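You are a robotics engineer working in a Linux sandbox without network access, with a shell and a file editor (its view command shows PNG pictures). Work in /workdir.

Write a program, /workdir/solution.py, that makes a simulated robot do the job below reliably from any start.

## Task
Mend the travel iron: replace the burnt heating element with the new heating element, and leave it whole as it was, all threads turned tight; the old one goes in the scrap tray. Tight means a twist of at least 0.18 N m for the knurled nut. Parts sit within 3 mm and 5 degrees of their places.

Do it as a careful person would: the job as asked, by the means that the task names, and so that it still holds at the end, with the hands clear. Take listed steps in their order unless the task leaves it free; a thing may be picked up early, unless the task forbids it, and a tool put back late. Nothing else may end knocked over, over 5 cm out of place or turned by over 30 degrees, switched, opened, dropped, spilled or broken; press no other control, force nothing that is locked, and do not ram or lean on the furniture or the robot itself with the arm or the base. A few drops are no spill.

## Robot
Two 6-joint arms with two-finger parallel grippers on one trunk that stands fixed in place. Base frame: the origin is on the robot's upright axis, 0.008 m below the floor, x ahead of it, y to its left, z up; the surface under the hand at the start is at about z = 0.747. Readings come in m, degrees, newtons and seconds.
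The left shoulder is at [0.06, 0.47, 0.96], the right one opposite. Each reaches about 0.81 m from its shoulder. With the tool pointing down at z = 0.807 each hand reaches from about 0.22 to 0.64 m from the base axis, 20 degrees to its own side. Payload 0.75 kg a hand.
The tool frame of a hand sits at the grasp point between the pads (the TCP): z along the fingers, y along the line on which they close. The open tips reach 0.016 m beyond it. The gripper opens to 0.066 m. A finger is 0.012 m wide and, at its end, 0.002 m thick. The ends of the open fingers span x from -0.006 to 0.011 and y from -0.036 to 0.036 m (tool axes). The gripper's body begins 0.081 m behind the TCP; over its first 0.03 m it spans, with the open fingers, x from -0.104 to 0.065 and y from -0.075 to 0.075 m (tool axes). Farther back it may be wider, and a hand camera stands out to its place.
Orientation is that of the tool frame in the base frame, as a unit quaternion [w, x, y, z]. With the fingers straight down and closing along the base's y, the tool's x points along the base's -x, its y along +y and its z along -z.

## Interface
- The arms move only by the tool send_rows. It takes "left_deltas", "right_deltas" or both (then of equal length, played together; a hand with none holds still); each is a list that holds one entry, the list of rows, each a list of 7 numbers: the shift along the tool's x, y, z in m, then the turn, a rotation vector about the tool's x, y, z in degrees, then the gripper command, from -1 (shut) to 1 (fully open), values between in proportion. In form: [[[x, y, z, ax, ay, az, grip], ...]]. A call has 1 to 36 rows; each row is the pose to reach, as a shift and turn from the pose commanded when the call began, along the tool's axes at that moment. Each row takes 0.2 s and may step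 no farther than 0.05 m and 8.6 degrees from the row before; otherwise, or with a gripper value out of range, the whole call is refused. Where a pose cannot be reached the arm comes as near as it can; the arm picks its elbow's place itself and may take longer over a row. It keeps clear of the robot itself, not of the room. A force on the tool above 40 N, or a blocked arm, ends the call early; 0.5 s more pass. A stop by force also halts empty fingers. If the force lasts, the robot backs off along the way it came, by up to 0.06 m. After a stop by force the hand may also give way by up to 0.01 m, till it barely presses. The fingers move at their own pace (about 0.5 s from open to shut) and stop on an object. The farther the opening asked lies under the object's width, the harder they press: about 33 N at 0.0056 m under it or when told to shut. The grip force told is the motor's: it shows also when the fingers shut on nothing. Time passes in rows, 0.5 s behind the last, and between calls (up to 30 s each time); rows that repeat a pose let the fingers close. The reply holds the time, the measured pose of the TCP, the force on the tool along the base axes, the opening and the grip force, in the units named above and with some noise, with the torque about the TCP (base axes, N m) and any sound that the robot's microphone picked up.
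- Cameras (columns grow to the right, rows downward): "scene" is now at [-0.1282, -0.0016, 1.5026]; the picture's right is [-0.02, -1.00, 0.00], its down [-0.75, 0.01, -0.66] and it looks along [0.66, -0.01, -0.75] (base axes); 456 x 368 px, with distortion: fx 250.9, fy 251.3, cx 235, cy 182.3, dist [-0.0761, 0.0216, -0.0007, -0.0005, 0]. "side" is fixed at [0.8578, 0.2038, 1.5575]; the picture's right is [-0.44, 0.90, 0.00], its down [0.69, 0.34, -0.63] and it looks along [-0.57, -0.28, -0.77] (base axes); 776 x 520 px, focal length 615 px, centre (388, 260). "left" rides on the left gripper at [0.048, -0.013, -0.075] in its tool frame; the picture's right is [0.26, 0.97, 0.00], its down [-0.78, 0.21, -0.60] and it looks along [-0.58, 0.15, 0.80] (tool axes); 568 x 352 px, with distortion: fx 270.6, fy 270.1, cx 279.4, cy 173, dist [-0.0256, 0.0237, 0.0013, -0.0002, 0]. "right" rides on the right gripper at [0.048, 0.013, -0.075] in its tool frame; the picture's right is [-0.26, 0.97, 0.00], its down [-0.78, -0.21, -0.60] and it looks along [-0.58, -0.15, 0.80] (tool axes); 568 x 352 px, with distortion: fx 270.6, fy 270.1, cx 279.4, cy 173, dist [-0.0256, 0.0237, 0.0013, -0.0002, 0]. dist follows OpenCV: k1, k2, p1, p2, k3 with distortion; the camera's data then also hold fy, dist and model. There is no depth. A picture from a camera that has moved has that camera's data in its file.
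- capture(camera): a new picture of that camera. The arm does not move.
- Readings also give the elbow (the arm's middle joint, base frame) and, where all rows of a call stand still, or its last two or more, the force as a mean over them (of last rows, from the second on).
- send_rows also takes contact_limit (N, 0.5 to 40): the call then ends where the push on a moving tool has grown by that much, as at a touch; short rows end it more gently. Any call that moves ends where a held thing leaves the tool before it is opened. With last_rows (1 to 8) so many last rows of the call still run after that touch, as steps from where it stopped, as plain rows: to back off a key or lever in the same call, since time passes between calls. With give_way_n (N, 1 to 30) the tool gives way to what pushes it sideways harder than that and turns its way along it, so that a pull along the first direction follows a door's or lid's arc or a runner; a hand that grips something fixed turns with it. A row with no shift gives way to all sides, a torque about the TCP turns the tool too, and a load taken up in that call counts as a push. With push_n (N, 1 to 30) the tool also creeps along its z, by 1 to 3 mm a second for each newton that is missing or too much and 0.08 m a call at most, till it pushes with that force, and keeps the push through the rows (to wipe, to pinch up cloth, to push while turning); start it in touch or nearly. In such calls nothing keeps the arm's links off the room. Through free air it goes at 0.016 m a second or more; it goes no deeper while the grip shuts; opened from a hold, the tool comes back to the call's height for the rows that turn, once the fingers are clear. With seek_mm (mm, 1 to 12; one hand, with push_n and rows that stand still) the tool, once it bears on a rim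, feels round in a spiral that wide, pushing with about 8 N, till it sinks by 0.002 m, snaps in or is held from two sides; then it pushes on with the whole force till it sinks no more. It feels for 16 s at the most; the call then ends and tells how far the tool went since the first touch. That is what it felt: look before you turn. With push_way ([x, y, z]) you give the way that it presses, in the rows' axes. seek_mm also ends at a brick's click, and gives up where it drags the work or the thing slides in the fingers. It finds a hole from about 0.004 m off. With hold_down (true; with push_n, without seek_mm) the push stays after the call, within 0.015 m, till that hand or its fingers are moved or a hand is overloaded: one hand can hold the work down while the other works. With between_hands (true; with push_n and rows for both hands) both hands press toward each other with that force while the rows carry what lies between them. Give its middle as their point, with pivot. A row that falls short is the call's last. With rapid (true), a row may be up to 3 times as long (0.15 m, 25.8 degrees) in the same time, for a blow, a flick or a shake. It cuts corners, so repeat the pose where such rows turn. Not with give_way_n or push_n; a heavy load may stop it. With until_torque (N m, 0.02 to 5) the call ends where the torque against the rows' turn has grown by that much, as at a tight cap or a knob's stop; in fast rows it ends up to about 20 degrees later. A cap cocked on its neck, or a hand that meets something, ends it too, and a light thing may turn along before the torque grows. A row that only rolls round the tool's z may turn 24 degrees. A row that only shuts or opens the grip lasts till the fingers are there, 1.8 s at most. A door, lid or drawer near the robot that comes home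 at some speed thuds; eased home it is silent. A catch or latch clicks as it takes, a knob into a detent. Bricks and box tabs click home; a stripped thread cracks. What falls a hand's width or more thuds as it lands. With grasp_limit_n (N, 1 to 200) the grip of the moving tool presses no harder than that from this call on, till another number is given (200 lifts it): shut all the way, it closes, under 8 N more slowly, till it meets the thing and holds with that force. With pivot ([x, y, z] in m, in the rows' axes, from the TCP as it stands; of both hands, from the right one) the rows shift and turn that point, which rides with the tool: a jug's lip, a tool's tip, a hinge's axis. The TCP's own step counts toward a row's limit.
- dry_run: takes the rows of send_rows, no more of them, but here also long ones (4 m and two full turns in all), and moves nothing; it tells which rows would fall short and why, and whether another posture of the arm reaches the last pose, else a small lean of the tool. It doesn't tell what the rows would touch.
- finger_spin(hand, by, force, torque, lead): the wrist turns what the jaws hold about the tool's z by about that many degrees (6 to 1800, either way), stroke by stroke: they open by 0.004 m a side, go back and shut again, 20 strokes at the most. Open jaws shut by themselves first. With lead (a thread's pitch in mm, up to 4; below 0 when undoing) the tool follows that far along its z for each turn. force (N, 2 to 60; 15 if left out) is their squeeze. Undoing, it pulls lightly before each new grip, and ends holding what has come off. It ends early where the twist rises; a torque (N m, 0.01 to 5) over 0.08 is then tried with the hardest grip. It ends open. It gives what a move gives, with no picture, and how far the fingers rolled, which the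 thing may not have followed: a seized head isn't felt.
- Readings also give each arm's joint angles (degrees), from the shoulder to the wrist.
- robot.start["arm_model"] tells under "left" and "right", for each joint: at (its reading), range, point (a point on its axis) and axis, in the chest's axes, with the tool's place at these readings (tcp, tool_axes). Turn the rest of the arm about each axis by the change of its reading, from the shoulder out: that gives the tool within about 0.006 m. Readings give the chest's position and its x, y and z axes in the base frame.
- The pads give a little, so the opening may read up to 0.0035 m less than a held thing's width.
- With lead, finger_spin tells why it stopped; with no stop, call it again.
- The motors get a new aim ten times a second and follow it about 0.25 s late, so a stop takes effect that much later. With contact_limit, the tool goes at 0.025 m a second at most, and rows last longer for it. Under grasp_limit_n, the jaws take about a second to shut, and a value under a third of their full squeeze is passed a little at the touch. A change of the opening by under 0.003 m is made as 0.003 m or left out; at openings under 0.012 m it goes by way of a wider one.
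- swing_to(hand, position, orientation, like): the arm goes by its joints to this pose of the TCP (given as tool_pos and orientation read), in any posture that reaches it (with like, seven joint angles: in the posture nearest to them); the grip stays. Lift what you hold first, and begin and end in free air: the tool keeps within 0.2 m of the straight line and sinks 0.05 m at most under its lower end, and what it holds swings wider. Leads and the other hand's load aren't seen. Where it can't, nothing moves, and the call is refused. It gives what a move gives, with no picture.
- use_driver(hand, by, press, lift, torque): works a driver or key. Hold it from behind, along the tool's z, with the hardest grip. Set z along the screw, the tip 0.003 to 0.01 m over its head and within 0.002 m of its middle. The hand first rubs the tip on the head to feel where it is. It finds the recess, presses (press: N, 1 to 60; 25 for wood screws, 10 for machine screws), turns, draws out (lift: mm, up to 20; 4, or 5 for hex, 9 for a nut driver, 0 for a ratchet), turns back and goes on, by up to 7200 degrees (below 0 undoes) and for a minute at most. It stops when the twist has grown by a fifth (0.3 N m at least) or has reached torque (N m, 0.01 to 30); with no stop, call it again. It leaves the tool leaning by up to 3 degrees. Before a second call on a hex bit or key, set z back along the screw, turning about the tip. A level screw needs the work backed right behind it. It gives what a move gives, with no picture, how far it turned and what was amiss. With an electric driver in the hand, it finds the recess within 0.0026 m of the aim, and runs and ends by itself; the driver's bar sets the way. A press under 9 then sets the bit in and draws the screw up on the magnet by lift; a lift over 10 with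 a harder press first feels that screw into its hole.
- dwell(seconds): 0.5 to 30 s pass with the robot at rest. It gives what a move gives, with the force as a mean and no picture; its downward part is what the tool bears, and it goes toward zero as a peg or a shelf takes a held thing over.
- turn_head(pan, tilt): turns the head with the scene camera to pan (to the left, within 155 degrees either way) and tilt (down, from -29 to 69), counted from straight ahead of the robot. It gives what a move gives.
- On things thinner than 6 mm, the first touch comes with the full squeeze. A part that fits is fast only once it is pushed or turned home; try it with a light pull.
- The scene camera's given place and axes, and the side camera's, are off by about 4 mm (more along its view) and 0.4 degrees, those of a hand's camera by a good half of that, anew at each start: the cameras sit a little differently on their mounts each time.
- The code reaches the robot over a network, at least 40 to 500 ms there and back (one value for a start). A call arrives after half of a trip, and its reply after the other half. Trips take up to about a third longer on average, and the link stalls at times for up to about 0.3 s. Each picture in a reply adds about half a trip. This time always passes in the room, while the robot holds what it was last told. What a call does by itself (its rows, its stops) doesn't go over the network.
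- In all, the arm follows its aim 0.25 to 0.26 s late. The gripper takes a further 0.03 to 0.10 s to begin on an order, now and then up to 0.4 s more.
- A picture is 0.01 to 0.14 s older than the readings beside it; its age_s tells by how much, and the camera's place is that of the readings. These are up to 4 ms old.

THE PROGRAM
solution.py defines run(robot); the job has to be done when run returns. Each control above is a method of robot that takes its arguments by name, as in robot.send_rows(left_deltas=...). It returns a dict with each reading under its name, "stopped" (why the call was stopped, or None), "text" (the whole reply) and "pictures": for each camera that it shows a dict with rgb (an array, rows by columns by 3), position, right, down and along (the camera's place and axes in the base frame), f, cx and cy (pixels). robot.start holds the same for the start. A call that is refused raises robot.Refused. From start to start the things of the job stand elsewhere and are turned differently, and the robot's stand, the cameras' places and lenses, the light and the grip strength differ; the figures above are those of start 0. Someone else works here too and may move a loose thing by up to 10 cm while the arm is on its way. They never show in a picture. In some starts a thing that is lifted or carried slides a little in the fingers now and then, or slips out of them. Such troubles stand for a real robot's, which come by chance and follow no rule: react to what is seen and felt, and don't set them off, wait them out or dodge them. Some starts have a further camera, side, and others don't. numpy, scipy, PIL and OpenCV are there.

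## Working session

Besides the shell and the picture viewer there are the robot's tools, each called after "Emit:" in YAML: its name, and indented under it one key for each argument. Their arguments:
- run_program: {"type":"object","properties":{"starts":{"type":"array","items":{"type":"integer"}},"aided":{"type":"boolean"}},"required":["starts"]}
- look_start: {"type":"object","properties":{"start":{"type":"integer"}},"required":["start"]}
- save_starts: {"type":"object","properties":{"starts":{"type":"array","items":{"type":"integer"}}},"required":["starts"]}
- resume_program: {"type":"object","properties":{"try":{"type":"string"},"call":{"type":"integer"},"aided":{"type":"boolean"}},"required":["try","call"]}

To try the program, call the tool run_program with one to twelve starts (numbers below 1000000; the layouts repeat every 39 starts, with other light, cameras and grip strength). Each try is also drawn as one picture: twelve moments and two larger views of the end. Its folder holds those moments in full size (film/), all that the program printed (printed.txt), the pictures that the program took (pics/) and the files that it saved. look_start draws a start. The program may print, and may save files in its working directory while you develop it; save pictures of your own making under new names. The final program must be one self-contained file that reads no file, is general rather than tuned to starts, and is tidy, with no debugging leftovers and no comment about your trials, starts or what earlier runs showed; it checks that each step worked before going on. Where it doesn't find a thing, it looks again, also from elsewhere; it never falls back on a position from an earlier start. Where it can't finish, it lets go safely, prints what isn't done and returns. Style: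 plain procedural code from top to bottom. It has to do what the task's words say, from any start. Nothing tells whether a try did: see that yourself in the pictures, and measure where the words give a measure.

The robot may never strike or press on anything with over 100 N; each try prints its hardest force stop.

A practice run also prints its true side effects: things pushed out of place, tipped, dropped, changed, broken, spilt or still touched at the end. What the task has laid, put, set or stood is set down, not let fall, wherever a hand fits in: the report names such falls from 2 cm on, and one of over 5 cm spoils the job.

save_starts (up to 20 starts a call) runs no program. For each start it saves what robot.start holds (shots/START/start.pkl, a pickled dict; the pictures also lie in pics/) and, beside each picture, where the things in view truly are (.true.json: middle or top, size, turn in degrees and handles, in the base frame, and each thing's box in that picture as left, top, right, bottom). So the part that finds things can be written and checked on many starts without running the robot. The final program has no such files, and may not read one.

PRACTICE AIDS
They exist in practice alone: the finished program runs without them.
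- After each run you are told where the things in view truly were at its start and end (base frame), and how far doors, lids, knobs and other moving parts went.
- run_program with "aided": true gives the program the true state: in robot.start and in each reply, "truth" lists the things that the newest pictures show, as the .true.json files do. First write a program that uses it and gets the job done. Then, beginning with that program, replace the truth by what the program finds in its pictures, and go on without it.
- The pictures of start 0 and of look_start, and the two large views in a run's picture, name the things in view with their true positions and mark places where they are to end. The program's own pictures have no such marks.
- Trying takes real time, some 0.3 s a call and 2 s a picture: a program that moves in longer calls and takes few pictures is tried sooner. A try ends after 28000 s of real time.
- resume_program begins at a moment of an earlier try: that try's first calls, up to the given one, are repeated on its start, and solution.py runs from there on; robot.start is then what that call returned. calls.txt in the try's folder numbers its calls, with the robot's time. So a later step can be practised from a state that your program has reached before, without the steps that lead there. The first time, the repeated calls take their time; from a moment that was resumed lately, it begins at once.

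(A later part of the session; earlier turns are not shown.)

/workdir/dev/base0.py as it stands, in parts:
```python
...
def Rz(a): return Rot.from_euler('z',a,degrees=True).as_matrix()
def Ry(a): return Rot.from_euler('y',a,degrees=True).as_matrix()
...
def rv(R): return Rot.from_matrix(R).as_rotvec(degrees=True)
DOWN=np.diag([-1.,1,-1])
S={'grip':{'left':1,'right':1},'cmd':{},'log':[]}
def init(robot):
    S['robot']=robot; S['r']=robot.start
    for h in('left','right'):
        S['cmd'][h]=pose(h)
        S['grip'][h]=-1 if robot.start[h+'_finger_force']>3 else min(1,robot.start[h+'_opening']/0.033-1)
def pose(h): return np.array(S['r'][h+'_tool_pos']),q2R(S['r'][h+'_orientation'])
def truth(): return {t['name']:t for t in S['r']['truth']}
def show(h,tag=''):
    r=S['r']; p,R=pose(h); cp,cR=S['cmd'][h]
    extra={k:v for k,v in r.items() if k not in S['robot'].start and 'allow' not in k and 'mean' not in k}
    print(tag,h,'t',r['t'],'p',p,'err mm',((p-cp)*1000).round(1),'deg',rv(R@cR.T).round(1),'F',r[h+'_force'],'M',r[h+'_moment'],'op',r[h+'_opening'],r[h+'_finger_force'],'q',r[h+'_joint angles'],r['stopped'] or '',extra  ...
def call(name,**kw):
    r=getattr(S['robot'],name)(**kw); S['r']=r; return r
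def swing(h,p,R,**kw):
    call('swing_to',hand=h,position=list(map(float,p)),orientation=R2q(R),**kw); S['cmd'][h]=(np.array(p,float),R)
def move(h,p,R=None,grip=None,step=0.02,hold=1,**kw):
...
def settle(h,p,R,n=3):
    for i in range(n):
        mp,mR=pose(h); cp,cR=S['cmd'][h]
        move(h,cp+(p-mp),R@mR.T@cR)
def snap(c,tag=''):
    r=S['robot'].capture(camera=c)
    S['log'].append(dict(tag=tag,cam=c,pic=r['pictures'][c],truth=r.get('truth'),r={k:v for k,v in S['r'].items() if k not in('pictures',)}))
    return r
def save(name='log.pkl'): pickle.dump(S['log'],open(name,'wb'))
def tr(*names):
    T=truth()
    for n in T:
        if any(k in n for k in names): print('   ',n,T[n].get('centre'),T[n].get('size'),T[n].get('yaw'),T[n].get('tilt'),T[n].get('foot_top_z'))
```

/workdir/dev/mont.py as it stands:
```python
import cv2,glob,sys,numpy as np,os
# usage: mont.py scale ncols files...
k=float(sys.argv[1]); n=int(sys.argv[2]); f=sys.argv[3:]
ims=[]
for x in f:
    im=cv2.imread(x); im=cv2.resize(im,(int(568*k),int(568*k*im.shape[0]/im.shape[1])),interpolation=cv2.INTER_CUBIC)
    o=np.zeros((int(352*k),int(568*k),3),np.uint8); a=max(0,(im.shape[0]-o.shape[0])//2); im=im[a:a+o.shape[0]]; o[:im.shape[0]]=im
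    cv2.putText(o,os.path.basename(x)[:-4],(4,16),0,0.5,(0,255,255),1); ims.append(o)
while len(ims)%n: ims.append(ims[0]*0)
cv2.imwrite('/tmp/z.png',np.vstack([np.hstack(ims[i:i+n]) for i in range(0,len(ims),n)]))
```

View /tmp/z.png

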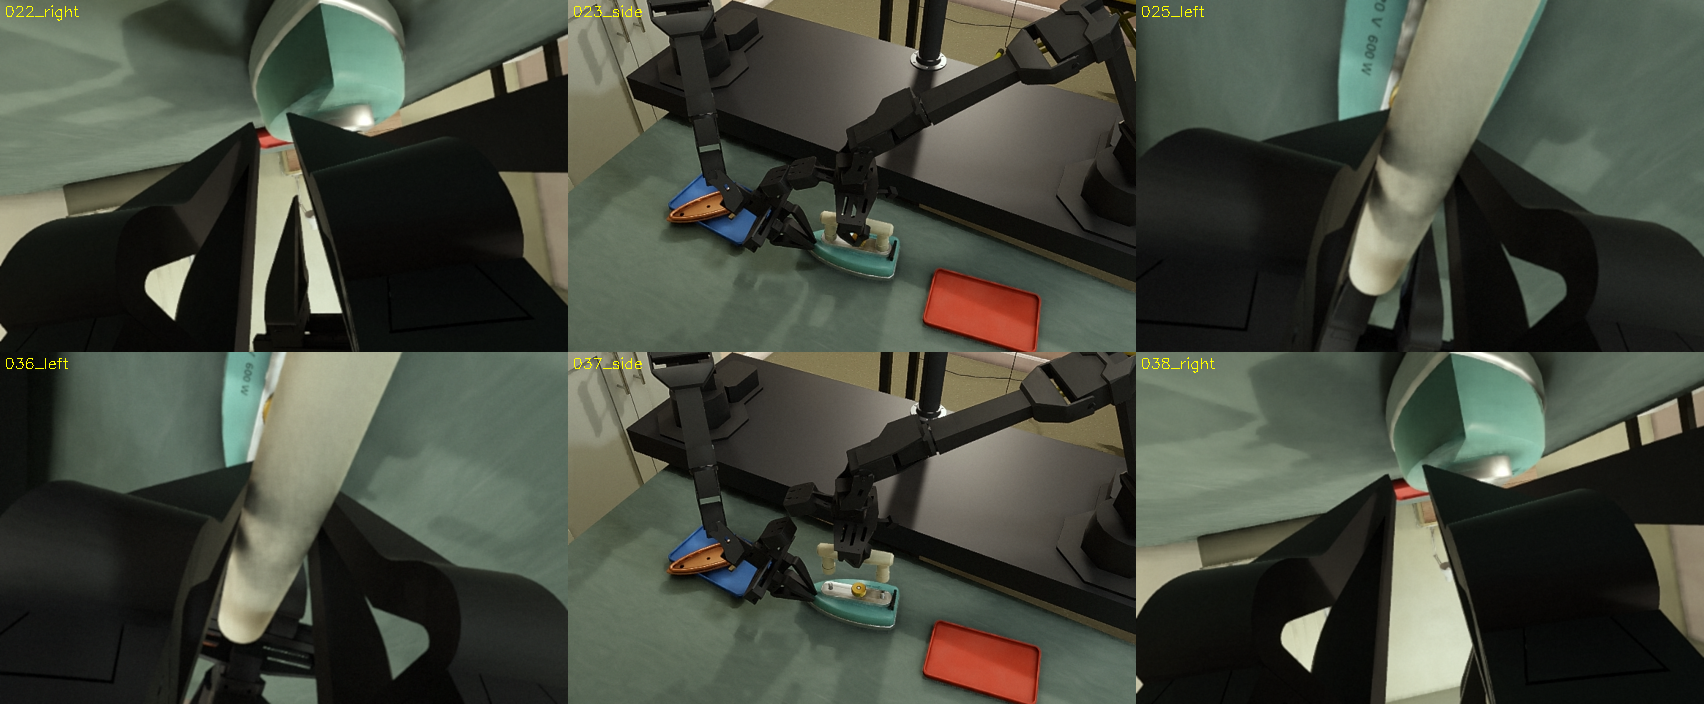

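```bash
cd /workdir; grep -o "{'hea.*" runs/007_start17/printed.txt; tail -4 runs/007_start17/calls.txt; cat >> dev/base0.py <<'E'
def view(h,pt,az,tilt,d,tag=''):
    sg=1 if h=='right' else -1
    R=Rz(az)@Ry(tilt)@DOWN
    look=R@np.array([-0.45,-0.11,0.886])*[1,1,1] if sg>0 else R@np.array([-0.45,0.11,0.886]); cam=R@np.array([0.048,0.013*sg,-0.075])
    p=np.array(pt)-look*d-cam
    move(h,p+[0,0,0.005],R,hold=2); snap(h,tag)
E
cat dev/base0.py > solution.py; cat >> solution.py <<'E'
def run(robot):
    init(robot)
    T=truth()
    yaw=T['travel iron hood']['yaw']; hood=np.array(T['travel iron hood']['centre']); nut=np.array(T['knurled nut']['centre'])
    ax=Rz(yaw)[:,0]
    h='left'
    R=Rz(yaw)@DOWN
    move('right',pose('right')[0]+[0,-0.02,0.06]); show('right')
    move('right',S['cmd']['right'][0]+[0,-0.08,0.05]); show('right')
    swing('right',[0.3,-0.35,1.0],DOWN)
    swing(h,[0.47,0.2,0.88],R); show(h,'over')
    move(h,[0.47,0.2,0.82]); show(h); tr('handle')
    for i in range(3):
        move(h,S['cmd'][h][0]-[0,0,0.01]); show(h); tr('handle')
    move(h,S['cmd'][h][0],grip=1); show(h); tr('handle')
    move(h,S['cmd'][h][0]+[0,0,0.08]); tr('handle')
    for az,tilt,d in ((yaw,0,0.16),(yaw+45,0,0.14),(yaw+90,0,0.13),(yaw+90,-20,0.14),(yaw+90,20,0.14),(yaw-45,0,0.14),(yaw-90,0,0.14)):
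        view(h,nut,az,tilt,d,'nohandle')
    move(h,nut+[0,0,0.04],R); p=nut+[0,0,0.013]; move(h,p+[0,0,0.01],grip=0.3); settle(h,p,R,2); show(h); snap(h)
    save()
E
```

```text
{'heard': 'pop'}
29 36.2 s send_rows
30 36.5 s capture
31 36.9 s capture
32 37.3 s capture
```

Emit:
resume_program:
  try: "007_start17"
  call: 29
  aided: true

```text
start 17: the program ran to its end; ended at 85 s after 29 calls; force stops 0; side effects: none; picture: runs/008_start17/film.png
truly, at the start (base frame, m): travel iron sole plate middle [0.331, 0.058, 0.773], turned -77.0 degrees; new heating element middle [0.376, -0.245, 0.764], turned -40.0 degrees; travel iron hood middle [0.331, 0.058, 0.773], turned -77.0 degrees; knurled nut middle [0.327, 0.075, 0.795], turned 12.0 degrees; travel iron handle middle [0.328, 0.071, 0.819], turned -77.0 degrees; scrap top [0.336, 0.315, 0.75], turned -81.0 degrees; scrap tray middle [0.336, 0.315, 0.751], turned -81.0 degrees; spares tray middle [0.345, -0.219, 0.751], turned -94.0 degrees
truly, at the end (base frame, m): travel iron sole plate middle [0.329, 0.057, 0.773], turned -75.0 degrees; new heating element middle [0.376, -0.245, 0.764], turned -40.0 degrees; travel iron hood middle [0.329, 0.057, 0.773], turned -75.0 degrees; knurled nut middle [0.324, 0.074, 0.795], turned 14.0 degrees; travel iron handle middle [0.47, 0.199, 0.777], turned -72.0 degrees; scrap top [0.336, 0.315, 0.75], turned -81.0 degrees; scrap tray middle [0.336, 0.315, 0.751], turned -81.0 degrees; spares tray middle [0.345, -0.219, 0.751], turned -94.0 degrees
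 right t 38.0 p [ 0.3475 -0.0355  0.7939] err mm [-16.1 -12.1 -57. ] deg [-5.5  2.1  1.6] F [6.5, 6.5, -7.0] M [-0.06, -0.09, -0.21] op 0.0129 0.1 q [41.4, 40.0, 0.0, 99.5, 77.2, 44.0, -122.7]  
 right t 40.0 p [ 0.3523 -0.1106  0.854 ] err mm [-11.3  -7.2 -46.9] deg [-5.2  2.3  1.4] F [6.9, 4.9, -6.9] M [-0.04, -0.1, -0.19] op 0.0129 0.0 q [32.6, 26.4, 0.0, 110.6, 70.3, 50.4, -121.9]  
over left t 44.3 p [0.4675 0.2048 0.8724] err mm [-2.5  4.8 -7.6] deg [0.6 0.8 0.3] F [-7.9, 5.6, -1.5] M [-0.12, -0.17, 0.04] op 0.0199 32.8 q [33.1, 32.3, 0.0, 79.1, -0.1, 69.6, -41.6]  
 left t 46.2 p [0.4701 0.2017 0.8173] err mm [ 0.1  1.7 -2.7] deg [0.5 0.6 0.2] F [1.3, -0.1, 2.3] M [0.15, 0.2, -0.06] op 0.0199 33.0 q [33.2, 37.5, 0.0, 81.3, -0.1, 61.9, -41.6]  
    travel iron handle [0.469, 0.199, 0.803] [0.129, 0.025, 0.065] -72.0 2 [0.768, 0.838]
 left t 47.3 p [0.4692 0.2023 0.808 ] err mm [-0.8  2.3 -2. ] deg [0.4 0.5 0.2] F [1.8, -0.7, 1.9] M [0.13, 0.18, -0.04] op 0.0199 33.2 q [33.2, 38.2, 0.0, 82.1, -0.1, 60.5, -41.6]  
    travel iron handle [0.468, 0.2, 0.794] [0.129, 0.025, 0.065] -72.0 2 [0.759, 0.829]
 left t 48.5 p [0.4697 0.2021 0.7966] err mm [-0.3  2.1 -3.4] deg [0.4 0.5 0.2] F [1.3, -0.8, 3.1] M [0.14, 0.18, 0.01] op 0.0199 33.3 q [33.2, 39.5, 0.0, 82.2, -0.1, 59.1, -41.6]  
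    travel iron handle [0.469, 0.199, 0.783] [0.129, 0.025, 0.065] -72.0 2 [0.748, 0.818]
 left t 49.7 p [0.47   0.202  0.7902] err mm [0.  2.  0.2] deg [0.2 0.3 0.1] F [2.9, -1.3, 9.1] M [0.11, 0.29, -0.04] op 0.0199 33.1 q [33.2, 40.0, 0.0, 82.6, -0.1, 57.8, -41.7]  
    travel iron handle [0.47, 0.199, 0.777] [0.129, 0.025, 0.065] -72.0 0 [0.744, 0.809]
 left t 51.1 p [0.4683 0.2034 0.7858] err mm [-1.7  3.4 -4.2] deg [0.3 0.5 0.1] F [-3.4, 2.4, 1.4] M [-0.18, -0.14, 0.05] op 0.0655 0.0 q [33.2, 40.2, 0.0, 83.2, -0.1, 57.2, -41.7]  
    travel iron handle [0.47, 0.199, 0.777] [0.129, 0.025, 0.065] -72.0 0 [0.744, 0.809]
    travel iron handle [0.47, 0.199, 0.777] [0.129, 0.025, 0.065] -72.0 0 [0.744, 0.809]
 left t 84.2 p [0.324  0.0743 0.8071] err mm [-0.3  2.3 -4.7] deg [0.3 0.  0. ] F [-0.3, 1.0, 1.5] M [-0.09, -0.13, 0.0] op 0.0426 0.1 q [56.3, 35.6, 0.0, 87.1, 0.0, 57.3, -18.8]
```

```bash
cd /workdir; ls runs/008_start17; head -2 runs/008_start17/calls.txt;  tail -3 runs/008_start17/calls.txt; python3 dev/mont.py 1 3 $(ls runs/008_start17/pics/*.png | grep -v 000_ | sed -n '1p;2p;3p;4p;5p;8p')
```

```text
calls.txt
film
film.png
log.pkl
pics
printed.txt
solution.py
1 2.3 s swing_to
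2 4.0 s swing_to
56 83.0 s send_rows
57 84.2 s send_rows
58 84.5 s capture
```

View /tmp/z.png

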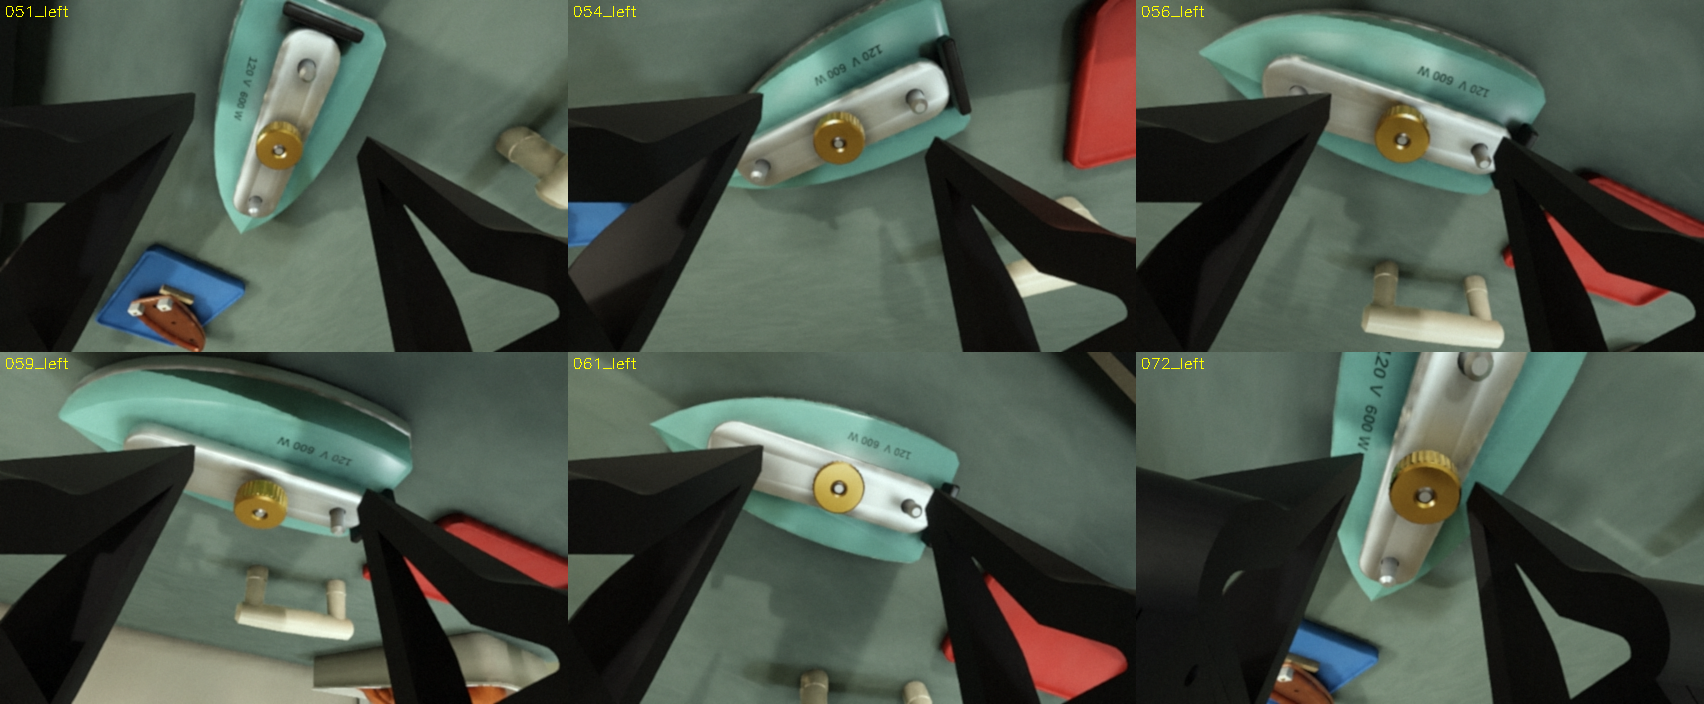

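```bash
cd /workdir; cat dev/base0.py > solution.py; cat >> solution.py <<'E'
def run(robot):
    init(robot)
    T=truth()
    yaw=T['travel iron hood']['yaw']; hood=np.array(T['travel iron hood']['centre']); nut=np.array(T['knurled nut']['centre'])
    h='left'
    for i in range(6):
        r=call('finger_spin',hand=h,by=-360,force=30,lead=-1.0,torque=0.6); show(h); tr('nut','sole')
        if r[h+'_finger_force']>3: break
    print(r['text'][-600:])
    snap(h); snap('side')
    save()
E
```

```text
(no output)
```

Emit:
resume_program:
  try: "008_start17"
  call: 57
  aided: true

```text
start 17: the program ran to its end; ended at 171 s after 4 calls; force stops 0; side effects: none; picture: runs/009_start17/film.png
truly, at the start (base frame, m): travel iron sole plate middle [0.331, 0.058, 0.773], turned -77.0 degrees; new heating element middle [0.376, -0.245, 0.764], turned -40.0 degrees; travel iron hood middle [0.331, 0.058, 0.773], turned -77.0 degrees; knurled nut middle [0.327, 0.075, 0.795], turned 12.0 degrees; travel iron handle middle [0.328, 0.071, 0.819], turned -77.0 degrees; scrap top [0.336, 0.315, 0.75], turned -81.0 degrees; scrap tray middle [0.336, 0.315, 0.751], turned -81.0 degrees; spares tray middle [0.345, -0.219, 0.751], turned -94.0 degrees
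truly, at the end (base frame, m): travel iron sole plate middle [0.332, 0.056, 0.773], turned -75.0 degrees; new heating element middle [0.376, -0.245, 0.764], turned -40.0 degrees; travel iron hood middle [0.332, 0.057, 0.773], turned -75.0 degrees; knurled nut middle [0.328, 0.073, 0.796], turned 9.0 degrees; travel iron handle middle [0.47, 0.199, 0.777], turned -72.0 degrees; scrap top [0.336, 0.315, 0.75], turned -81.0 degrees; scrap tray middle [0.336, 0.315, 0.751], turned -81.0 degrees; spares tray middle [0.345, -0.219, 0.751], turned -94.0 degrees
 left t 137.6 p [0.3242 0.077  0.809 ] err mm [0.4 2.4 1.7] deg [  0.8  -0.  148.4] F [-0.3, -0.1, 0.1] M [-0.15, -0.05, 0.03] op 0.0392 0.0 q [56.0, 35.5, 0.0, 87.0, 0.3, 58.2, 129.1]  {'fingers rolled': -360.0, 'strokes': 6}
    travel iron sole plate [0.327, 0.058, 0.773] [0.181, 0.09, 0.057] -75.0 0 [0.744, 0.802]
    knurled nut [0.322, 0.074, 0.796] [0.026, 0.026, 0.013] 12.0 0 [0.79, 0.803]
 left t 169.8 p [0.3274 0.0708 0.8177] err mm [ 3.6 -3.8 10.4] deg [ -0.3   0.2 -22.8] F [-2.4, 1.9, 2.4] M [0.11, 0.14, 0.02] op 0.0 25.5 q [56.0, 35.3, 0.0, 85.4, 0.4, 59.2, -42.2] the grip shut on nothing {'fingers rolled': 0.0, 'strokes': 0}
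    travel iron sole plate [0.332, 0.056, 0.773] [0.181, 0.09, 0.057] -75.0 0 [0.744, 0.802]
    knurled nut [0.328, 0.073, 0.796] [0.026, 0.026, 0.013] 9.0 0 [0.79, 0.803]
5.3, 0.0, 85.4, 0.4, 59.2, -42.2]
left_elbow: [0.184, 0.2861, 1.17]
right_tool_pos: [0.3003, -0.3488, 0.9952]
right_orientation: [-0.01, 0.0, 1.0, -0.003]
right_force: [0.6, -0.4, -0.4]
right_mean force: [0.79, -0.03, 0.28]
right_moment: [0.01, 0.14, -0.03]
right_opening: 0.0129
right_finger_force: 0.0
right_joint angles: [26.6, -14.7, 0.0, 118.3, 0.2, 77.6, 26.5]
right_elbow: [0.0439, -0.4783, 1.265]
chest position: [0.0, -0.0001, 0.9599]
chest axes: [[1.0, 0.0, 0.0], [0.0, 1.0, 0.0], [0.0, 0.0, 1.0]]
head pan, tilt: [8.1, 59.1]
fingers rolled: 0.0
strokes: 0
stopped: the grip shut on nothing
```

```bash
cd /workdir; cat >> dev/base0.py <<'E'
def roll(h,deg,dz=0,step=20,**kw):
    n=int(np.ceil(abs(deg)/step))
    rows=[[0,0,dz*k/n,0,0,deg*k/n,S['grip'][h]] for k in range(1,n+1)]
    r=call('send_rows',**{h+'_deltas':[[list(map(float,x)) for x in rows]]},**kw)
    cp,cR=S['cmd'][h]; S['cmd'][h]=(cp+cR[:,2]*dz,cR@Rz(deg))
    if r['stopped']: S['cmd'][h]=pose(h)
    return r
E
cat dev/base0.py > solution.py; cat >> solution.py <<'E'
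def run(robot):
    init(robot)
    T=truth()
    yaw=T['travel iron hood']['yaw']; hood=np.array(T['travel iron hood']['centre']); nut=np.array(T['knurled nut']['centre'])
    h='left'
    move(h,S['cmd'][h][0]-[0,0,0.004]); show(h); snap(h)
    print(S['r']["left joints allow a turn about the tool's z of"])
    roll(h,135); show(h); snap(h)
    for i in range(12):
        move(h,S['cmd'][h][0],grip=-1,hold=0); show(h,'grip')
        roll(h,-270); show(h,'roll'); tr('nut','sole')
        if truth()['knurled nut']['tilt']>1 or 'heard' in S['r']: break
        move(h,S['cmd'][h][0]+[0,0,0.0007],grip=0.2,hold=0)
        roll(h,270)
    snap(h); snap('side')
    save()
E
```

```text
(no output)
```

Emit:
resume_program:
  try: "008_start17"
  call: 57
  aided: true

```text
start 17: the program ran to its end; ended at 152 s after 32 calls; force stops 0; side effects: ti nut is still touched; picture: runs/010_start17/film.png
truly, at the start (base frame, m): travel iron sole plate middle [0.331, 0.058, 0.773], turned -77.0 degrees; new heating element middle [0.376, -0.245, 0.764], turned -40.0 degrees; travel iron hood middle [0.331, 0.058, 0.773], turned -77.0 degrees; knurled nut middle [0.327, 0.075, 0.795], turned 12.0 degrees; travel iron handle middle [0.328, 0.071, 0.819], turned -77.0 degrees; scrap top [0.336, 0.315, 0.75], turned -81.0 degrees; scrap tray middle [0.336, 0.315, 0.751], turned -81.0 degrees; spares tray middle [0.345, -0.219, 0.751], turned -94.0 degrees
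truly, at the end (base frame, m): travel iron sole plate middle [0.325, 0.056, 0.773], turned -74.0 degrees; new heating element middle [0.376, -0.245, 0.764], turned -40.0 degrees; travel iron hood middle [0.325, 0.056, 0.773], turned -74.0 degrees; knurled nut middle [0.32, 0.072, 0.801], turned 85.0 degrees; travel iron handle middle [0.47, 0.199, 0.777], turned -72.0 degrees; scrap top [0.336, 0.315, 0.75], turned -81.0 degrees; scrap tray middle [0.336, 0.315, 0.751], turned -81.0 degrees; spares tray middle [0.345, -0.219, 0.751], turned -94.0 degrees
-0.5] F [-1.3, 1.5, 1.4] M [-0.11, -0.17, -0.02] op 0.0232 33.4 q [56.2, 36.1, 0.0, 87.2, 0.1, 57.2, 115.6]  
    travel iron sole plate [0.325, 0.056, 0.773] [0.181, 0.09, 0.057] -74.0 0 [0.744, 0.802]
    knurled nut [0.321, 0.072, 0.797] [0.026, 0.026, 0.013] 86.0 0 [0.791, 0.804]
grip left t 118.5 p [0.3221 0.0756 0.8026] err mm [-1.7  1.  -2.8] deg [0.5 0.5 0.1] F [-0.2, -0.5, 1.1] M [0.0, 0.02, 0.02] op 0.0232 33.2 q [56.3, 36.1, 0.0, 87.2, 0.1, 57.2, -153.6]  
roll left t 122.1 p [0.3225 0.0765 0.8028] err mm [-1.3  1.9 -2.6] deg [ 0.7  0.5 -0.6] F [-1.6, 2.5, 0.4] M [-0.31, -0.31, -0.01] op 0.0232 33.2 q [56.3, 36.1, 0.0, 87.2, 0.0, 57.4, 115.6]  
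    travel iron sole plate [0.325, 0.056, 0.773] [0.181, 0.09, 0.057] -74.0 0 [0.744, 0.802]
    knurled nut [0.32, 0.073, 0.798] [0.026, 0.026, 0.013] -5.0 0 [0.792, 0.805]
grip left t 128.0 p [0.322  0.0762 0.8029] err mm [-1.8  1.6 -3.2] deg [0.8 0.5 0.4] F [-2.1, 4.0, 1.0] M [-0.17, -0.08, 0.09] op 0.0232 33.2 q [56.4, 36.1, 0.0, 87.2, 0.0, 57.5, -153.4]  
roll left t 131.7 p [0.3225 0.0761 0.803 ] err mm [-1.3  1.5 -3.1] deg [ 0.7  0.5 -0.5] F [-1.1, 2.4, 1.4] M [-0.09, -0.14, 0.03] op 0.0232 32.9 q [56.3, 36.1, 0.0, 87.2, 0.2, 57.4, 115.6]  
    travel iron sole plate [0.325, 0.056, 0.773] [0.181, 0.09, 0.057] -74.0 0 [0.744, 0.802]
    knurled nut [0.32, 0.073, 0.799] [0.026, 0.026, 0.013] -95.0 0 [0.792, 0.806]
grip left t 137.7 p [0.3223 0.0761 0.803 ] err mm [-1.5  1.5 -3.8] deg [0.7 0.7 0.1] F [-1.9, 3.7, 0.9] M [-0.19, -0.12, 0.06] op 0.0232 32.8 q [56.3, 36.1, 0.0, 87.1, 0.2, 57.4, -153.8]  
roll left t 141.3 p [0.3225 0.0762 0.803 ] err mm [-1.3  1.6 -3.8] deg [ 0.7  0.5 -0.6] F [-1.8, 4.2, 0.2] M [-0.24, -0.19, 0.03] op 0.0232 32.9 q [56.3, 36.1, 0.0, 87.1, 0.2, 57.4, 115.4]  
    travel iron sole plate [0.325, 0.056, 0.773] [0.181, 0.09, 0.057] -74.0 0 [0.744, 0.802]
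    knurled nut [0.32, 0.073, 0.8] [0.026, 0.026, 0.013] 175.0 0 [0.793, 0.806]
grip left t 147.4 p [0.3225 0.076  0.803 ] err mm [-1.3  1.4 -4.5] deg [0.6 0.5 0.1] F [0.9, -1.5, 0.9] M [-0.14, -0.02, 0.06] op 0.0232 33.1 q [56.3, 36.1, 0.0, 87.1, 0.2, 57.4, -153.8]  
roll left t 151.0 p [0.3222 0.0758 0.8034] err mm [-1.6  1.2 -4.1] deg [ 0.7  0.5 -0.5] F [1.9, -1.5, 2.6] M [-0.04, -0.03, 0.04] op 0.0232 33.0 q [56.3, 36.1, 0.0, 87.1, 0.1, 57.4, 115.6]  
    travel iron sole plate [0.325, 0.056, 0.773] [0.181, 0.09, 0.057] -74.0 0 [0.744, 0.802]
    knurled nut [0.32, 0.072, 0.801] [0.026, 0.026, 0.013] 85.0 2 [0.794, 0.807]
```

```bash
cd /workdir; grep -v -e sole -e ^grip runs/010_start17/printed.txt | sed -e 's/err mm.*F \[/F [/' -e 's/ q \[[^]]*\]//' | cut -c1-200; tail -3 runs/010_start17/calls.txt
```

```text
 left t 85.4 p [0.3239 0.0743 0.8046] F [-0.1, -0.5, 3.3] M [0.23, 0.03, -0.01] op 0.0426 0.1  
[150.0, -190.0]
 left t 88.0 p [0.3222 0.0749 0.8014] F [2.0, -3.6, 3.9] M [0.25, 0.1, 0.02] op 0.0426 0.4  
roll left t 93.2 p [0.3249 0.0786 0.8021] F [-2.6, 5.8, 2.9] M [-0.2, -0.15, -0.02] op 0.0246 32.9  
    knurled nut [0.322, 0.073, 0.796] [0.026, 0.026, 0.013] -81.0 0 [0.789, 0.803]
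roll left t 102.9 p [0.3234 0.0765 0.8025] F [-2.8, 4.9, 3.4] M [-0.01, -0.05, 0.01] op 0.0232 32.9  
    knurled nut [0.321, 0.072, 0.797] [0.026, 0.026, 0.013] 176.0 0 [0.79, 0.803]
roll left t 112.5 p [0.3233 0.0764 0.8026] F [-1.3, 1.5, 1.4] M [-0.11, -0.17, -0.02] op 0.0232 33.4  
    knurled nut [0.321, 0.072, 0.797] [0.026, 0.026, 0.013] 86.0 0 [0.791, 0.804]
roll left t 122.1 p [0.3225 0.0765 0.8028] F [-1.6, 2.5, 0.4] M [-0.31, -0.31, -0.01] op 0.0232 33.2  
    knurled nut [0.32, 0.073, 0.798] [0.026, 0.026, 0.013] -5.0 0 [0.792, 0.805]
roll left t 131.7 p [0.3225 0.0761 0.803 ] F [-1.1, 2.4, 1.4] M [-0.09, -0.14, 0.03] op 0.0232 32.9  
    knurled nut [0.32, 0.073, 0.799] [0.026, 0.026, 0.013] -95.0 0 [0.792, 0.806]
roll left t 141.3 p [0.3225 0.0762 0.803 ] F [-1.8, 4.2, 0.2] M [-0.24, -0.19, 0.03] op 0.0232 32.9  
    knurled nut [0.32, 0.073, 0.8] [0.026, 0.026, 0.013] 175.0 0 [0.793, 0.806]
roll left t 151.0 p [0.3222 0.0758 0.8034] F [1.9, -1.5, 2.6] M [-0.04, -0.03, 0.04] op 0.0232 33.0  
    knurled nut [0.32, 0.072, 0.801] [0.026, 0.026, 0.013] 85.0 2 [0.794, 0.807]
87 151.0 s send_rows
88 151.3 s capture
89 151.7 s capture
```

```bash
cd /workdir; cat dev/base0.py > solution.py; cat >> solution.py <<'E'
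VIEWS=((0,0,0.17),(45,0,0.15),(90,0,0.15),(90,-25,0.15),(90,25,0.15),(0,20,0.17),(-45,0,0.15),(-90,0,0.15))
def run(robot):
    init(robot)
    T=truth()
    yaw=T['travel iron hood']['yaw']; hood=np.array(T['travel iron hood']['centre']); nut=np.array(T['knurled nut']['centre'])
    h='left'; R=Rz(yaw)@DOWN
    move(h,S['cmd'][h][0]+[0,0,0.04],step=0.004); show(h); tr('nut','hood'); snap(h,'nut held')
    swing(h,[0.42,0.13,0.85],R); snap(h,'nut held')
    move(h,[0.42,0.11,0.79]); move(h,[0.42,0.11,0.758],step=0.004); show(h); tr('nut')
    move(h,S['cmd'][h][0],grip=0.2); move(h,[0.42,0.11,0.87]); move(h,S['cmd'][h][0],grip=1); tr('nut')
    for az,tilt,d in VIEWS: view(h,hood,yaw+az,tilt,d,'hood')
    p=hood+[0,0,0.022]+Rz(yaw)[:,0]*0.002
    move(h,p+[0,0,0.05],R); move(h,p+[0,0,0.015],grip=0.5); settle(h,p,R,3); show(h); snap(h,'hood')
    move(h,S['cmd'][h][0],grip=-1); show(h); snap(h,'hood'); tr('hood')
    move(h,S['cmd'][h][0]+[0,0,0.08],step=0.004); show(h); tr('hood','sole'); snap(h,'hood held'); snap('side')
    move(h,[0.53,0.35,0.88],R); move(h,[0.53,0.35,0.81],R); move(h,[0.53,0.35,0.778],step=0.004); show(h); tr('hood')
    move(h,S['cmd'][h][0],grip=0.6); move(h,[0.53,0.35,0.88]);move(h,S['cmd'][h][0],grip=1); tr('hood')
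    for az,tilt,d in VIEWS: view(h,hood-[0,0,0.01],yaw+az,tilt,d,'burnt')
    tr('elem','sole')
    save()
E
```

```text
(no output)
```

Emit:
resume_program:
  try: "010_start17"
  call: 87
  aided: true

```text
start 17: the program ran to its end; ended at 252 s after 58 calls; force stops 0; side effects: none; picture: runs/011_start17/film.png
truly, at the start (base frame, m): travel iron sole plate middle [0.331, 0.058, 0.773], turned -77.0 degrees; new heating element middle [0.376, -0.245, 0.764], turned -40.0 degrees; travel iron hood middle [0.331, 0.058, 0.773], turned -77.0 degrees; knurled nut middle [0.327, 0.075, 0.795], turned 12.0 degrees; travel iron handle middle [0.328, 0.071, 0.819], turned -77.0 degrees; scrap top [0.336, 0.315, 0.75], turned -81.0 degrees; scrap tray middle [0.336, 0.315, 0.751], turned -81.0 degrees; spares tray middle [0.345, -0.219, 0.751], turned -94.0 degrees
truly, at the end (base frame, m): travel iron sole plate middle [0.317, 0.064, 0.773], turned -72.0 degrees; new heating element middle [0.376, -0.245, 0.764], turned -40.0 degrees; travel iron hood middle [0.528, 0.357, 0.761], turned -71.0 degrees; knurled nut middle [0.418, 0.109, 0.751], turned -47.0 degrees; travel iron handle middle [0.47, 0.199, 0.777], turned -72.0 degrees; burnt heating element middle [0.315, 0.069, 0.763], turned -72.0 degrees; scrap top [0.336, 0.315, 0.75], turned -81.0 degrees; scrap tray middle [0.336, 0.315, 0.751], turned -81.0 degrees; spares tray middle [0.345, -0.219, 0.751], turned -94.0 degrees
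 left t 154.2 p [0.3194 0.0797 0.831 ] err mm [ -2.6   3.7 -12.3] deg [1.3 0.9 0.6] F [0.7, -1.6, -5.8] M [-0.21, -0.11, 0.02] op 0.0232 33.2 q [56.3, 33.4, 0.0, 85.9, 0.1, 62.9, 116.1]  
    travel iron hood [0.323, 0.059, 0.773] [0.178, 0.087, 0.034] -74.0 0 [0.756, 0.791]
    knurled nut [0.318, 0.077, 0.828] [0.026, 0.026, 0.013] 85.0 3 [0.821, 0.836]
 left t 162.6 p [0.4184 0.1127 0.7598] err mm [-1.6  2.7  1.8] deg [0.5 0.5 0.3] F [-5.5, 5.1, 11.3] M [0.38, 0.05, 0.02] op 0.0232 32.9 q [44.9, 46.3, 0.0, 77.0, 0.0, 57.5, -28.8]  
    knurled nut [0.417, 0.11, 0.756] [0.026, 0.026, 0.013] -48.0 1 [0.75, 0.763]
    knurled nut [0.418, 0.109, 0.751] [0.026, 0.026, 0.013] -47.0 0 [0.744, 0.757]
 left t 201.8 p [0.3245 0.0535 0.7934] err mm [-1.3  3.3 -4.7] deg [0.5 0.5 0.1] F [2.9, -3.3, 2.5] M [0.15, 0.15, -0.02] op 0.0501 0.0 q [57.6, 39.9, 0.0, 82.0, -0.1, 57.9, -16.3]  
 left t 203.6 p [0.3261 0.0546 0.7933] err mm [ 0.3  4.4 -4.8] deg [ 0.6  0.2 -0.3] F [-2.5, 4.8, 2.0] M [-0.14, -0.24, -0.12] op 0.0319 31.8 q [57.5, 39.9, 0.0, 82.0, -0.4, 57.9, -16.7]  
    travel iron hood [0.322, 0.059, 0.773] [0.178, 0.087, 0.034] -73.0 0 [0.756, 0.791]
 left t 209.0 p [0.3216 0.0582 0.8519] err mm [ -4.2   8.  -26.2] deg [ 2.6  1.8 -0. ] F [1.2, -2.2, -8.7] M [-0.27, -0.06, 0.03] op 0.0319 31.9 q [57.7, 35.0, 0.0, 78.6, -0.2, 68.7, -16.4]  
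    travel iron sole plate [0.317, 0.064, 0.773] [0.181, 0.09, 0.057] -72.0 0 [0.744, 0.802]
    travel iron hood [0.317, 0.063, 0.832] [0.178, 0.087, 0.034] -72.0 0 [0.814, 0.85]
 left t 219.3 p [0.5292 0.3495 0.7823] err mm [-0.8 -0.5  4.3] deg [-0.   0.2  0.1] F [-4.9, 0.9, 16.2] M [0.06, 0.48, 0.03] op 0.0316 31.7 q [14.4, 39.8, 0.0, 84.7, 0.1, 55.6, -59.7]  
    travel iron hood [0.526, 0.356, 0.761] [0.178, 0.087, 0.034] -71.0 0 [0.744, 0.778]
    travel iron hood [0.528, 0.357, 0.761] [0.178, 0.087, 0.034] -71.0 0 [0.744, 0.778]
    travel iron sole plate [0.317, 0.064, 0.773] [0.181, 0.09, 0.057] -72.0 0 [0.744, 0.802]
    new heating element [0.376, -0.245, 0.764] [0.14, 0.059, 0.014] -40.0 1 [0.756, 0.773]
    burnt heating element [0.315, 0.069, 0.763] [0.14, 0.059, 0.014] -72.0 0 [0.756, 0.77]
```

```bash
cd /workdir; tail -2 runs/011_start17/calls.txt; python3 dev/mont.py 1 3 $(ls runs/011_start17/pics/*.png | grep -v 000_ | sed -n '1p;3p;6p;12p;14p;15p;17p;18p;19p')
```

```text
144 251.7 s send_rows
145 252.0 s capture
```

View /tmp/z.png

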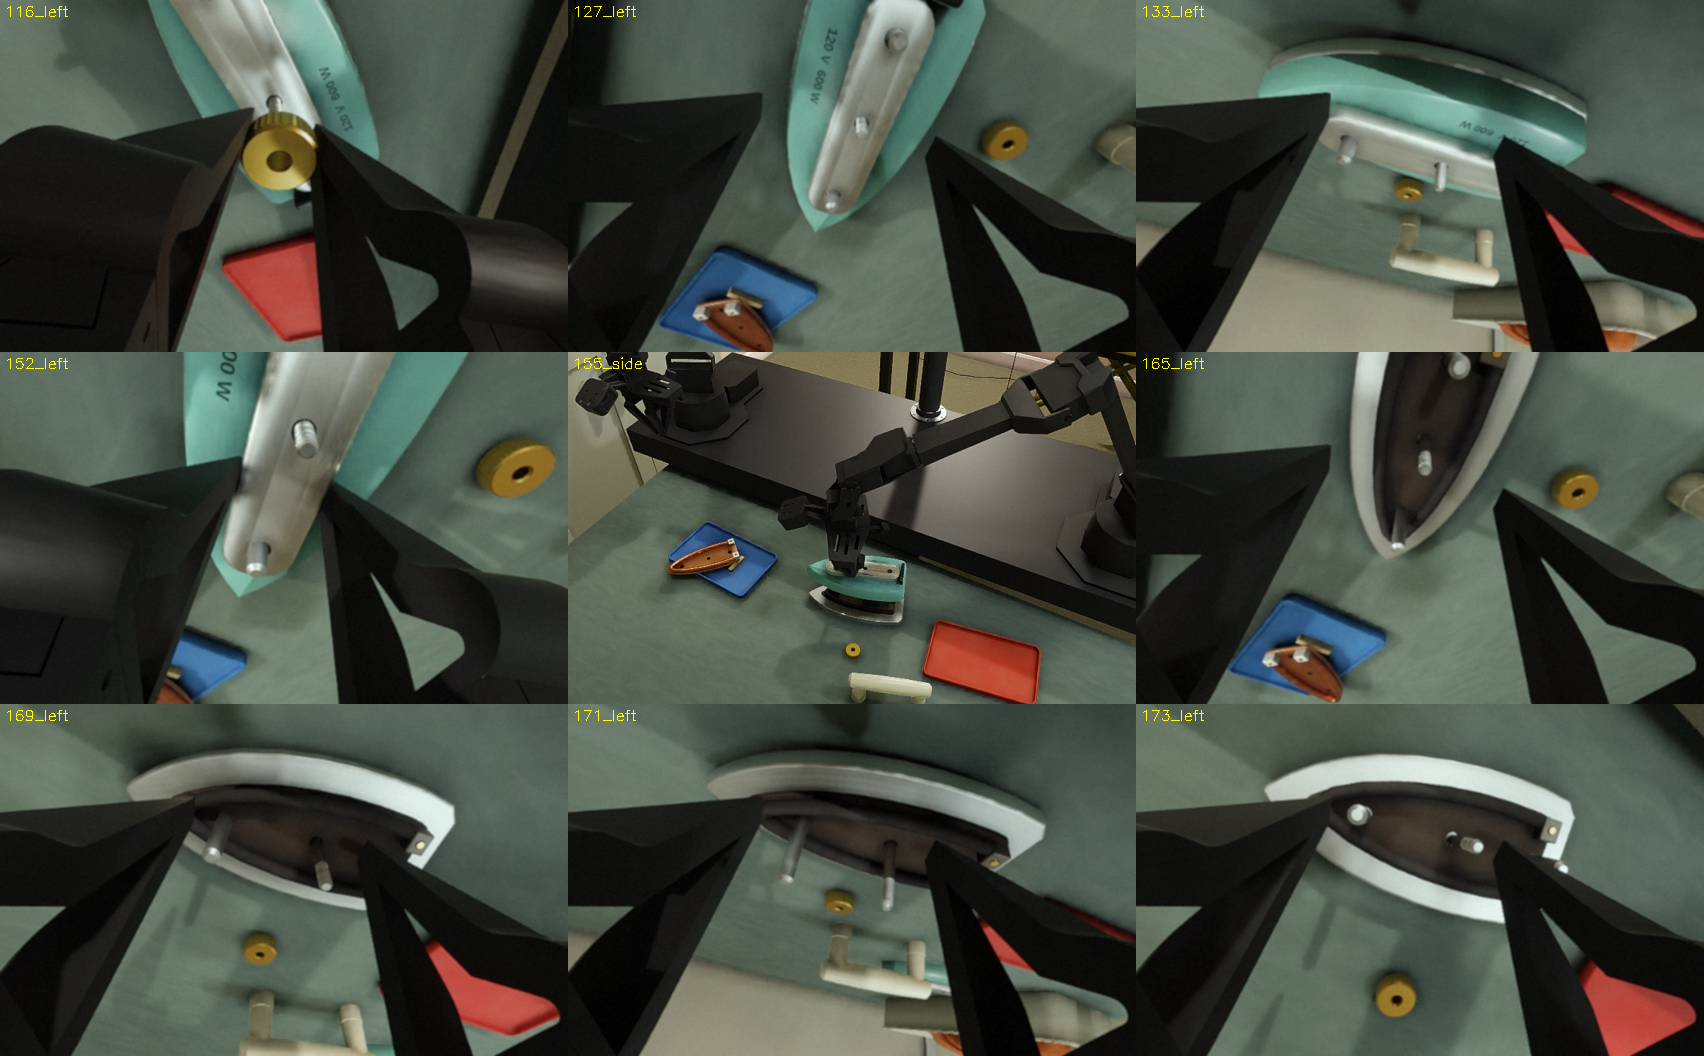

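```bash
cd /workdir
cat >> dev/base0.py <<'E'
L1=np.hypot(0.3,0.05955); A1=np.degrees(np.arctan2(0.05955,0.3)); L2=0.3; L3=0.1997
MIR=np.diag([1.,-1,1])
def fk(h,q):
    R=Rz(q[0]); p=np.array([0.06,-0.47,0.96])+R@Ry(q[1]+A1)[:,2]*L1
    R=R@Ry(q[1]+q[2]); p=p+R[:,2]*L2
    R=R@Rz(q[3])@Ry(q[4])@Rz(q[5]); p=p+R[:,2]*L3
    return (p,R) if h=='right' else (MIR@p,MIR@R@MIR)
def ik(h,p,R,near):
    if h=='left': p,R=MIR@p,MIR@R@MIR
    w=p-R[:,2]*L3-[0.06,-0.47,0.96]; d=np.linalg.norm(w)
    q0=np.degrees(np.arctan2(w[1],w[0])); b=np.degrees(np.arctan2(np.hypot(*w[:2]),w[2]))
    u=np.degrees(np.arccos(np.clip((L1**2+d*d-L2**2)/(2*L1*d),-1,1))); v=np.degrees(np.arccos(np.clip((L2**2+d*d-L1**2)/(2*L2*d),-1,1)))
    W=(Rz(q0)@Ry(b+v)).T@R; best=None
    for s in(1,-1):
        e=np.degrees([np.arctan2(s*W[1,2],s*W[0,2]),s*np.arccos(np.clip(W[2,2],-1,1)),np.arctan2(s*W[2,1],-s*W[2,0])])
        q=np.array([q0,b-u-A1,u+v+A1,*e])
        if best is None or np.abs(q-near).sum()<np.abs(best-near).sum(): best=q
    return best
def joints(h,r=None):
    r=r or S['r']; return np.delete(r[h+'_joint angles'],2)
def jmove(h,qs,**kw):
    cp,cR=S['cmd'][h]; rows=[]
    for q in qs:
        p,R=fk(h,q); rows.append([*(cR.T@(p-cp)),*rv(cR.T@R),S['grip'][h]])
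    r=call('send_rows',**{h+'_deltas':[[list(map(float,x)) for x in rows]]},**kw)
    S['cmd'][h]=(p,R); S['log'].append(dict(tag='j',h=h,qc=np.array(qs[-1]),r={k:v for k,v in r.items() if k not in('pictures','truth','text')}))
    return r
E
cat > /tmp/a.py <<'E'
import sys; sys.path.insert(0,'dev')
from base0 import *
import json,glob
for s in range(0,39,6):
    st=pickle.load(open(f'shots/{s}/start.pkl','rb'))
    for h in('left','right'):
        m=st['arm_model'][h]; q=np.delete(m['at'],2); p,R=fk(h,q); P=np.array(m['point'])
        print(h,((p-[0,0,.96]-m['tcp'])*1000).round(2),rv(R.T@np.array(m['tool_axes']).T).round(2),np.linalg.norm(P[3]-P[1]).round(4),np.linalg.norm(P[5]-P[3]).round(4),np.linalg.norm(P[5]-m['tcp']).round(4),(ik(h,p,R,q)-q).round(2).max())
for s in range(39):
    T={}
    for f in glob.glob(f'shots/{s}/pics/*.true.json'):
        for t in json.load(open(f))['things']: T[t['name']]=t
    d=lambda n:'%.2f/%.2f'%tuple(np.hypot(T[n]['centre'][0]-.06,T[n]['centre'][1]-y) for y in(.47,-.47))
    print(s,'nut',d('knurled nut'),'el',d('new heating element'),'scrap',d('scrap tray'),T['travel iron hood']['yaw'],end=' | ' if s%2==0 else '\n')
E
python3 /tmp/a.py
```

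```text
left [-0.04  0.02  0.03] [-0.   -0.05 -0.04] 0.3059 0.3 0.1997 -0.0
right [-0.09 -0.    0.07] [-0.   -0.05  0.04] 0.3058 0.3 0.1998 0.0
left [-0.11  0.    0.05] [ 0.   -0.05 -0.05] 0.3058 0.3 0.1998 -0.0
right [-0.05  0.04  0.06] [-0.   -0.05  0.04] 0.3058 0.3 0.1997 0.0
left [-0.12 -0.01  0.04] [ 0.   -0.05 -0.04] 0.3058 0.3 0.1997 0.0
right [-0.1  -0.02  0.05] [-0.   -0.05  0.04] 0.3058 0.3 0.1997 -0.0
left [-0.1  -0.04  0.01] [ 0.01 -0.05 -0.04] 0.3059 0.2999 0.1997 -0.0
right [-0.08 -0.04  0.09] [ 0.01 -0.04  0.05] 0.3058 0.3 0.1997 0.0
left [-0.1   0.05  0.  ] [ 0.   -0.05 -0.05] 0.3058 0.3001 0.1997 0.0
right [-0.14 -0.05 -0.02] [-0.01 -0.05  0.06] 0.3059 0.3 0.1997 0.0
left [-0.09  0.06  0.03] [ 0.   -0.04 -0.04] 0.3059 0.3 0.1997 -0.0
right [-0.08  0.06  0.04] [ 0.   -0.05  0.05] 0.3059 0.3 0.1997 -0.0
left [-0.1   0.01  0.11] [-0.01 -0.04 -0.05] 0.3059 0.2999 0.1997 0.0
right [-0.07 -0.06  0.05] [-0.01 -0.05  0.04] 0.3059 0.3 0.1997 0.0
0 nut 0.57/0.57 el 0.87/0.33 scrap 0.55/0.80 -101.0 | 1 nut 0.56/0.67 el 0.78/0.42 scrap 0.42/0.86 -68.0
2 nut 0.58/0.65 el 0.77/0.45 scrap 0.42/0.90 -61.0 | 3 nut 0.57/0.74 el 0.78/0.50 scrap 0.34/0.77 -40.0
4 nut 0.79/0.51 el 0.89/0.37 scrap 0.61/0.67 -16.0 | 5 nut 0.53/0.59 el 0.81/0.39 scrap 0.47/0.89 -139.0
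6 nut 0.43/0.71 el 0.77/0.38 scrap 0.29/0.94 -92.0 | 7 nut 0.44/0.65 el 0.63/0.46 scrap 0.25/0.93 -113.0
8 nut 0.37/0.73 el 0.58/0.59 scrap 0.24/0.92 -29.0 | 9 nut 0.53/0.62 el 0.77/0.46 scrap 0.41/0.91 -64.0
10 nut 0.45/0.72 el 0.65/0.45 scrap 0.20/0.90 -151.0 | 11 nut 0.51/0.57 el 0.80/0.45 scrap 0.40/0.85 -71.0
12 nut 0.50/0.69 el 0.86/0.38 scrap 0.45/0.90 -69.0 | 13 nut 0.43/0.71 el 0.73/0.44 scrap 0.27/0.89 -84.0
14 nut 0.55/0.61 el 0.76/0.37 scrap 0.43/0.83 -140.0 | 15 nut 0.56/0.55 el 0.76/0.33 scrap 0.55/0.87 -136.0
16 nut 0.44/0.72 el 0.61/0.48 scrap 0.20/0.87 -97.0 | 17 nut 0.48/0.61 el 0.78/0.39 scrap 0.32/0.83 -77.0
18 nut 0.67/0.56 el 0.88/0.34 scrap 0.46/0.76 -56.0 | 19 nut 0.55/0.76 el 0.84/0.49 scrap 0.33/0.91 -122.0
20 nut 0.37/0.77 el 0.77/0.60 scrap 0.21/0.98 -49.0 | 21 nut 0.54/0.66 el 0.80/0.36 scrap 0.38/0.90 -113.0
22 nut 0.60/0.52 el 0.78/0.33 scrap 0.52/0.70 -174.0 | 23 nut 0.58/0.64 el 0.72/0.38 scrap 0.45/0.83 -96.0
24 nut 0.48/0.62 el 0.70/0.40 scrap 0.31/0.87 -131.0 | 25 nut 0.66/0.50 el 0.96/0.29 scrap 0.38/0.75 -77.0
26 nut 0.47/0.67 el 0.66/0.47 scrap 0.39/0.91 -158.0 | 27 nut 0.65/0.50 el 0.91/0.26 scrap 0.52/0.70 -106.0
28 nut 0.42/0.66 el 0.66/0.55 scrap 0.33/0.89 -114.0 | 29 nut 0.51/0.66 el 0.91/0.52 scrap 0.31/0.80 -71.0
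30 nut 0.69/0.50 el 0.79/0.25 scrap 0.50/0.74 -125.0 | 31 nut 0.44/0.64 el 0.67/0.53 scrap 0.22/0.90 -60.0
32 nut 0.68/0.59 el 0.85/0.39 scrap 0.49/0.72 -80.0 | 33 nut 0.59/0.59 el 0.91/0.37 scrap 0.40/0.79 -103.0
34 nut 0.55/0.55 el 0.82/0.29 scrap 0.35/0.72 -149.0 | 35 nut 0.57/0.63 el 0.71/0.42 scrap 0.37/0.80 -109.0
36 nut 0.57/0.72 el 0.77/0.42 scrap 0.37/0.99 -134.0 | 37 nut 0.69/0.58 el 0.85/0.52 scrap 0.54/0.85 -18.0
38 nut 0.49/0.60 el 0.68/0.35 scrap 0.46/0.85 -129.0 | 
```

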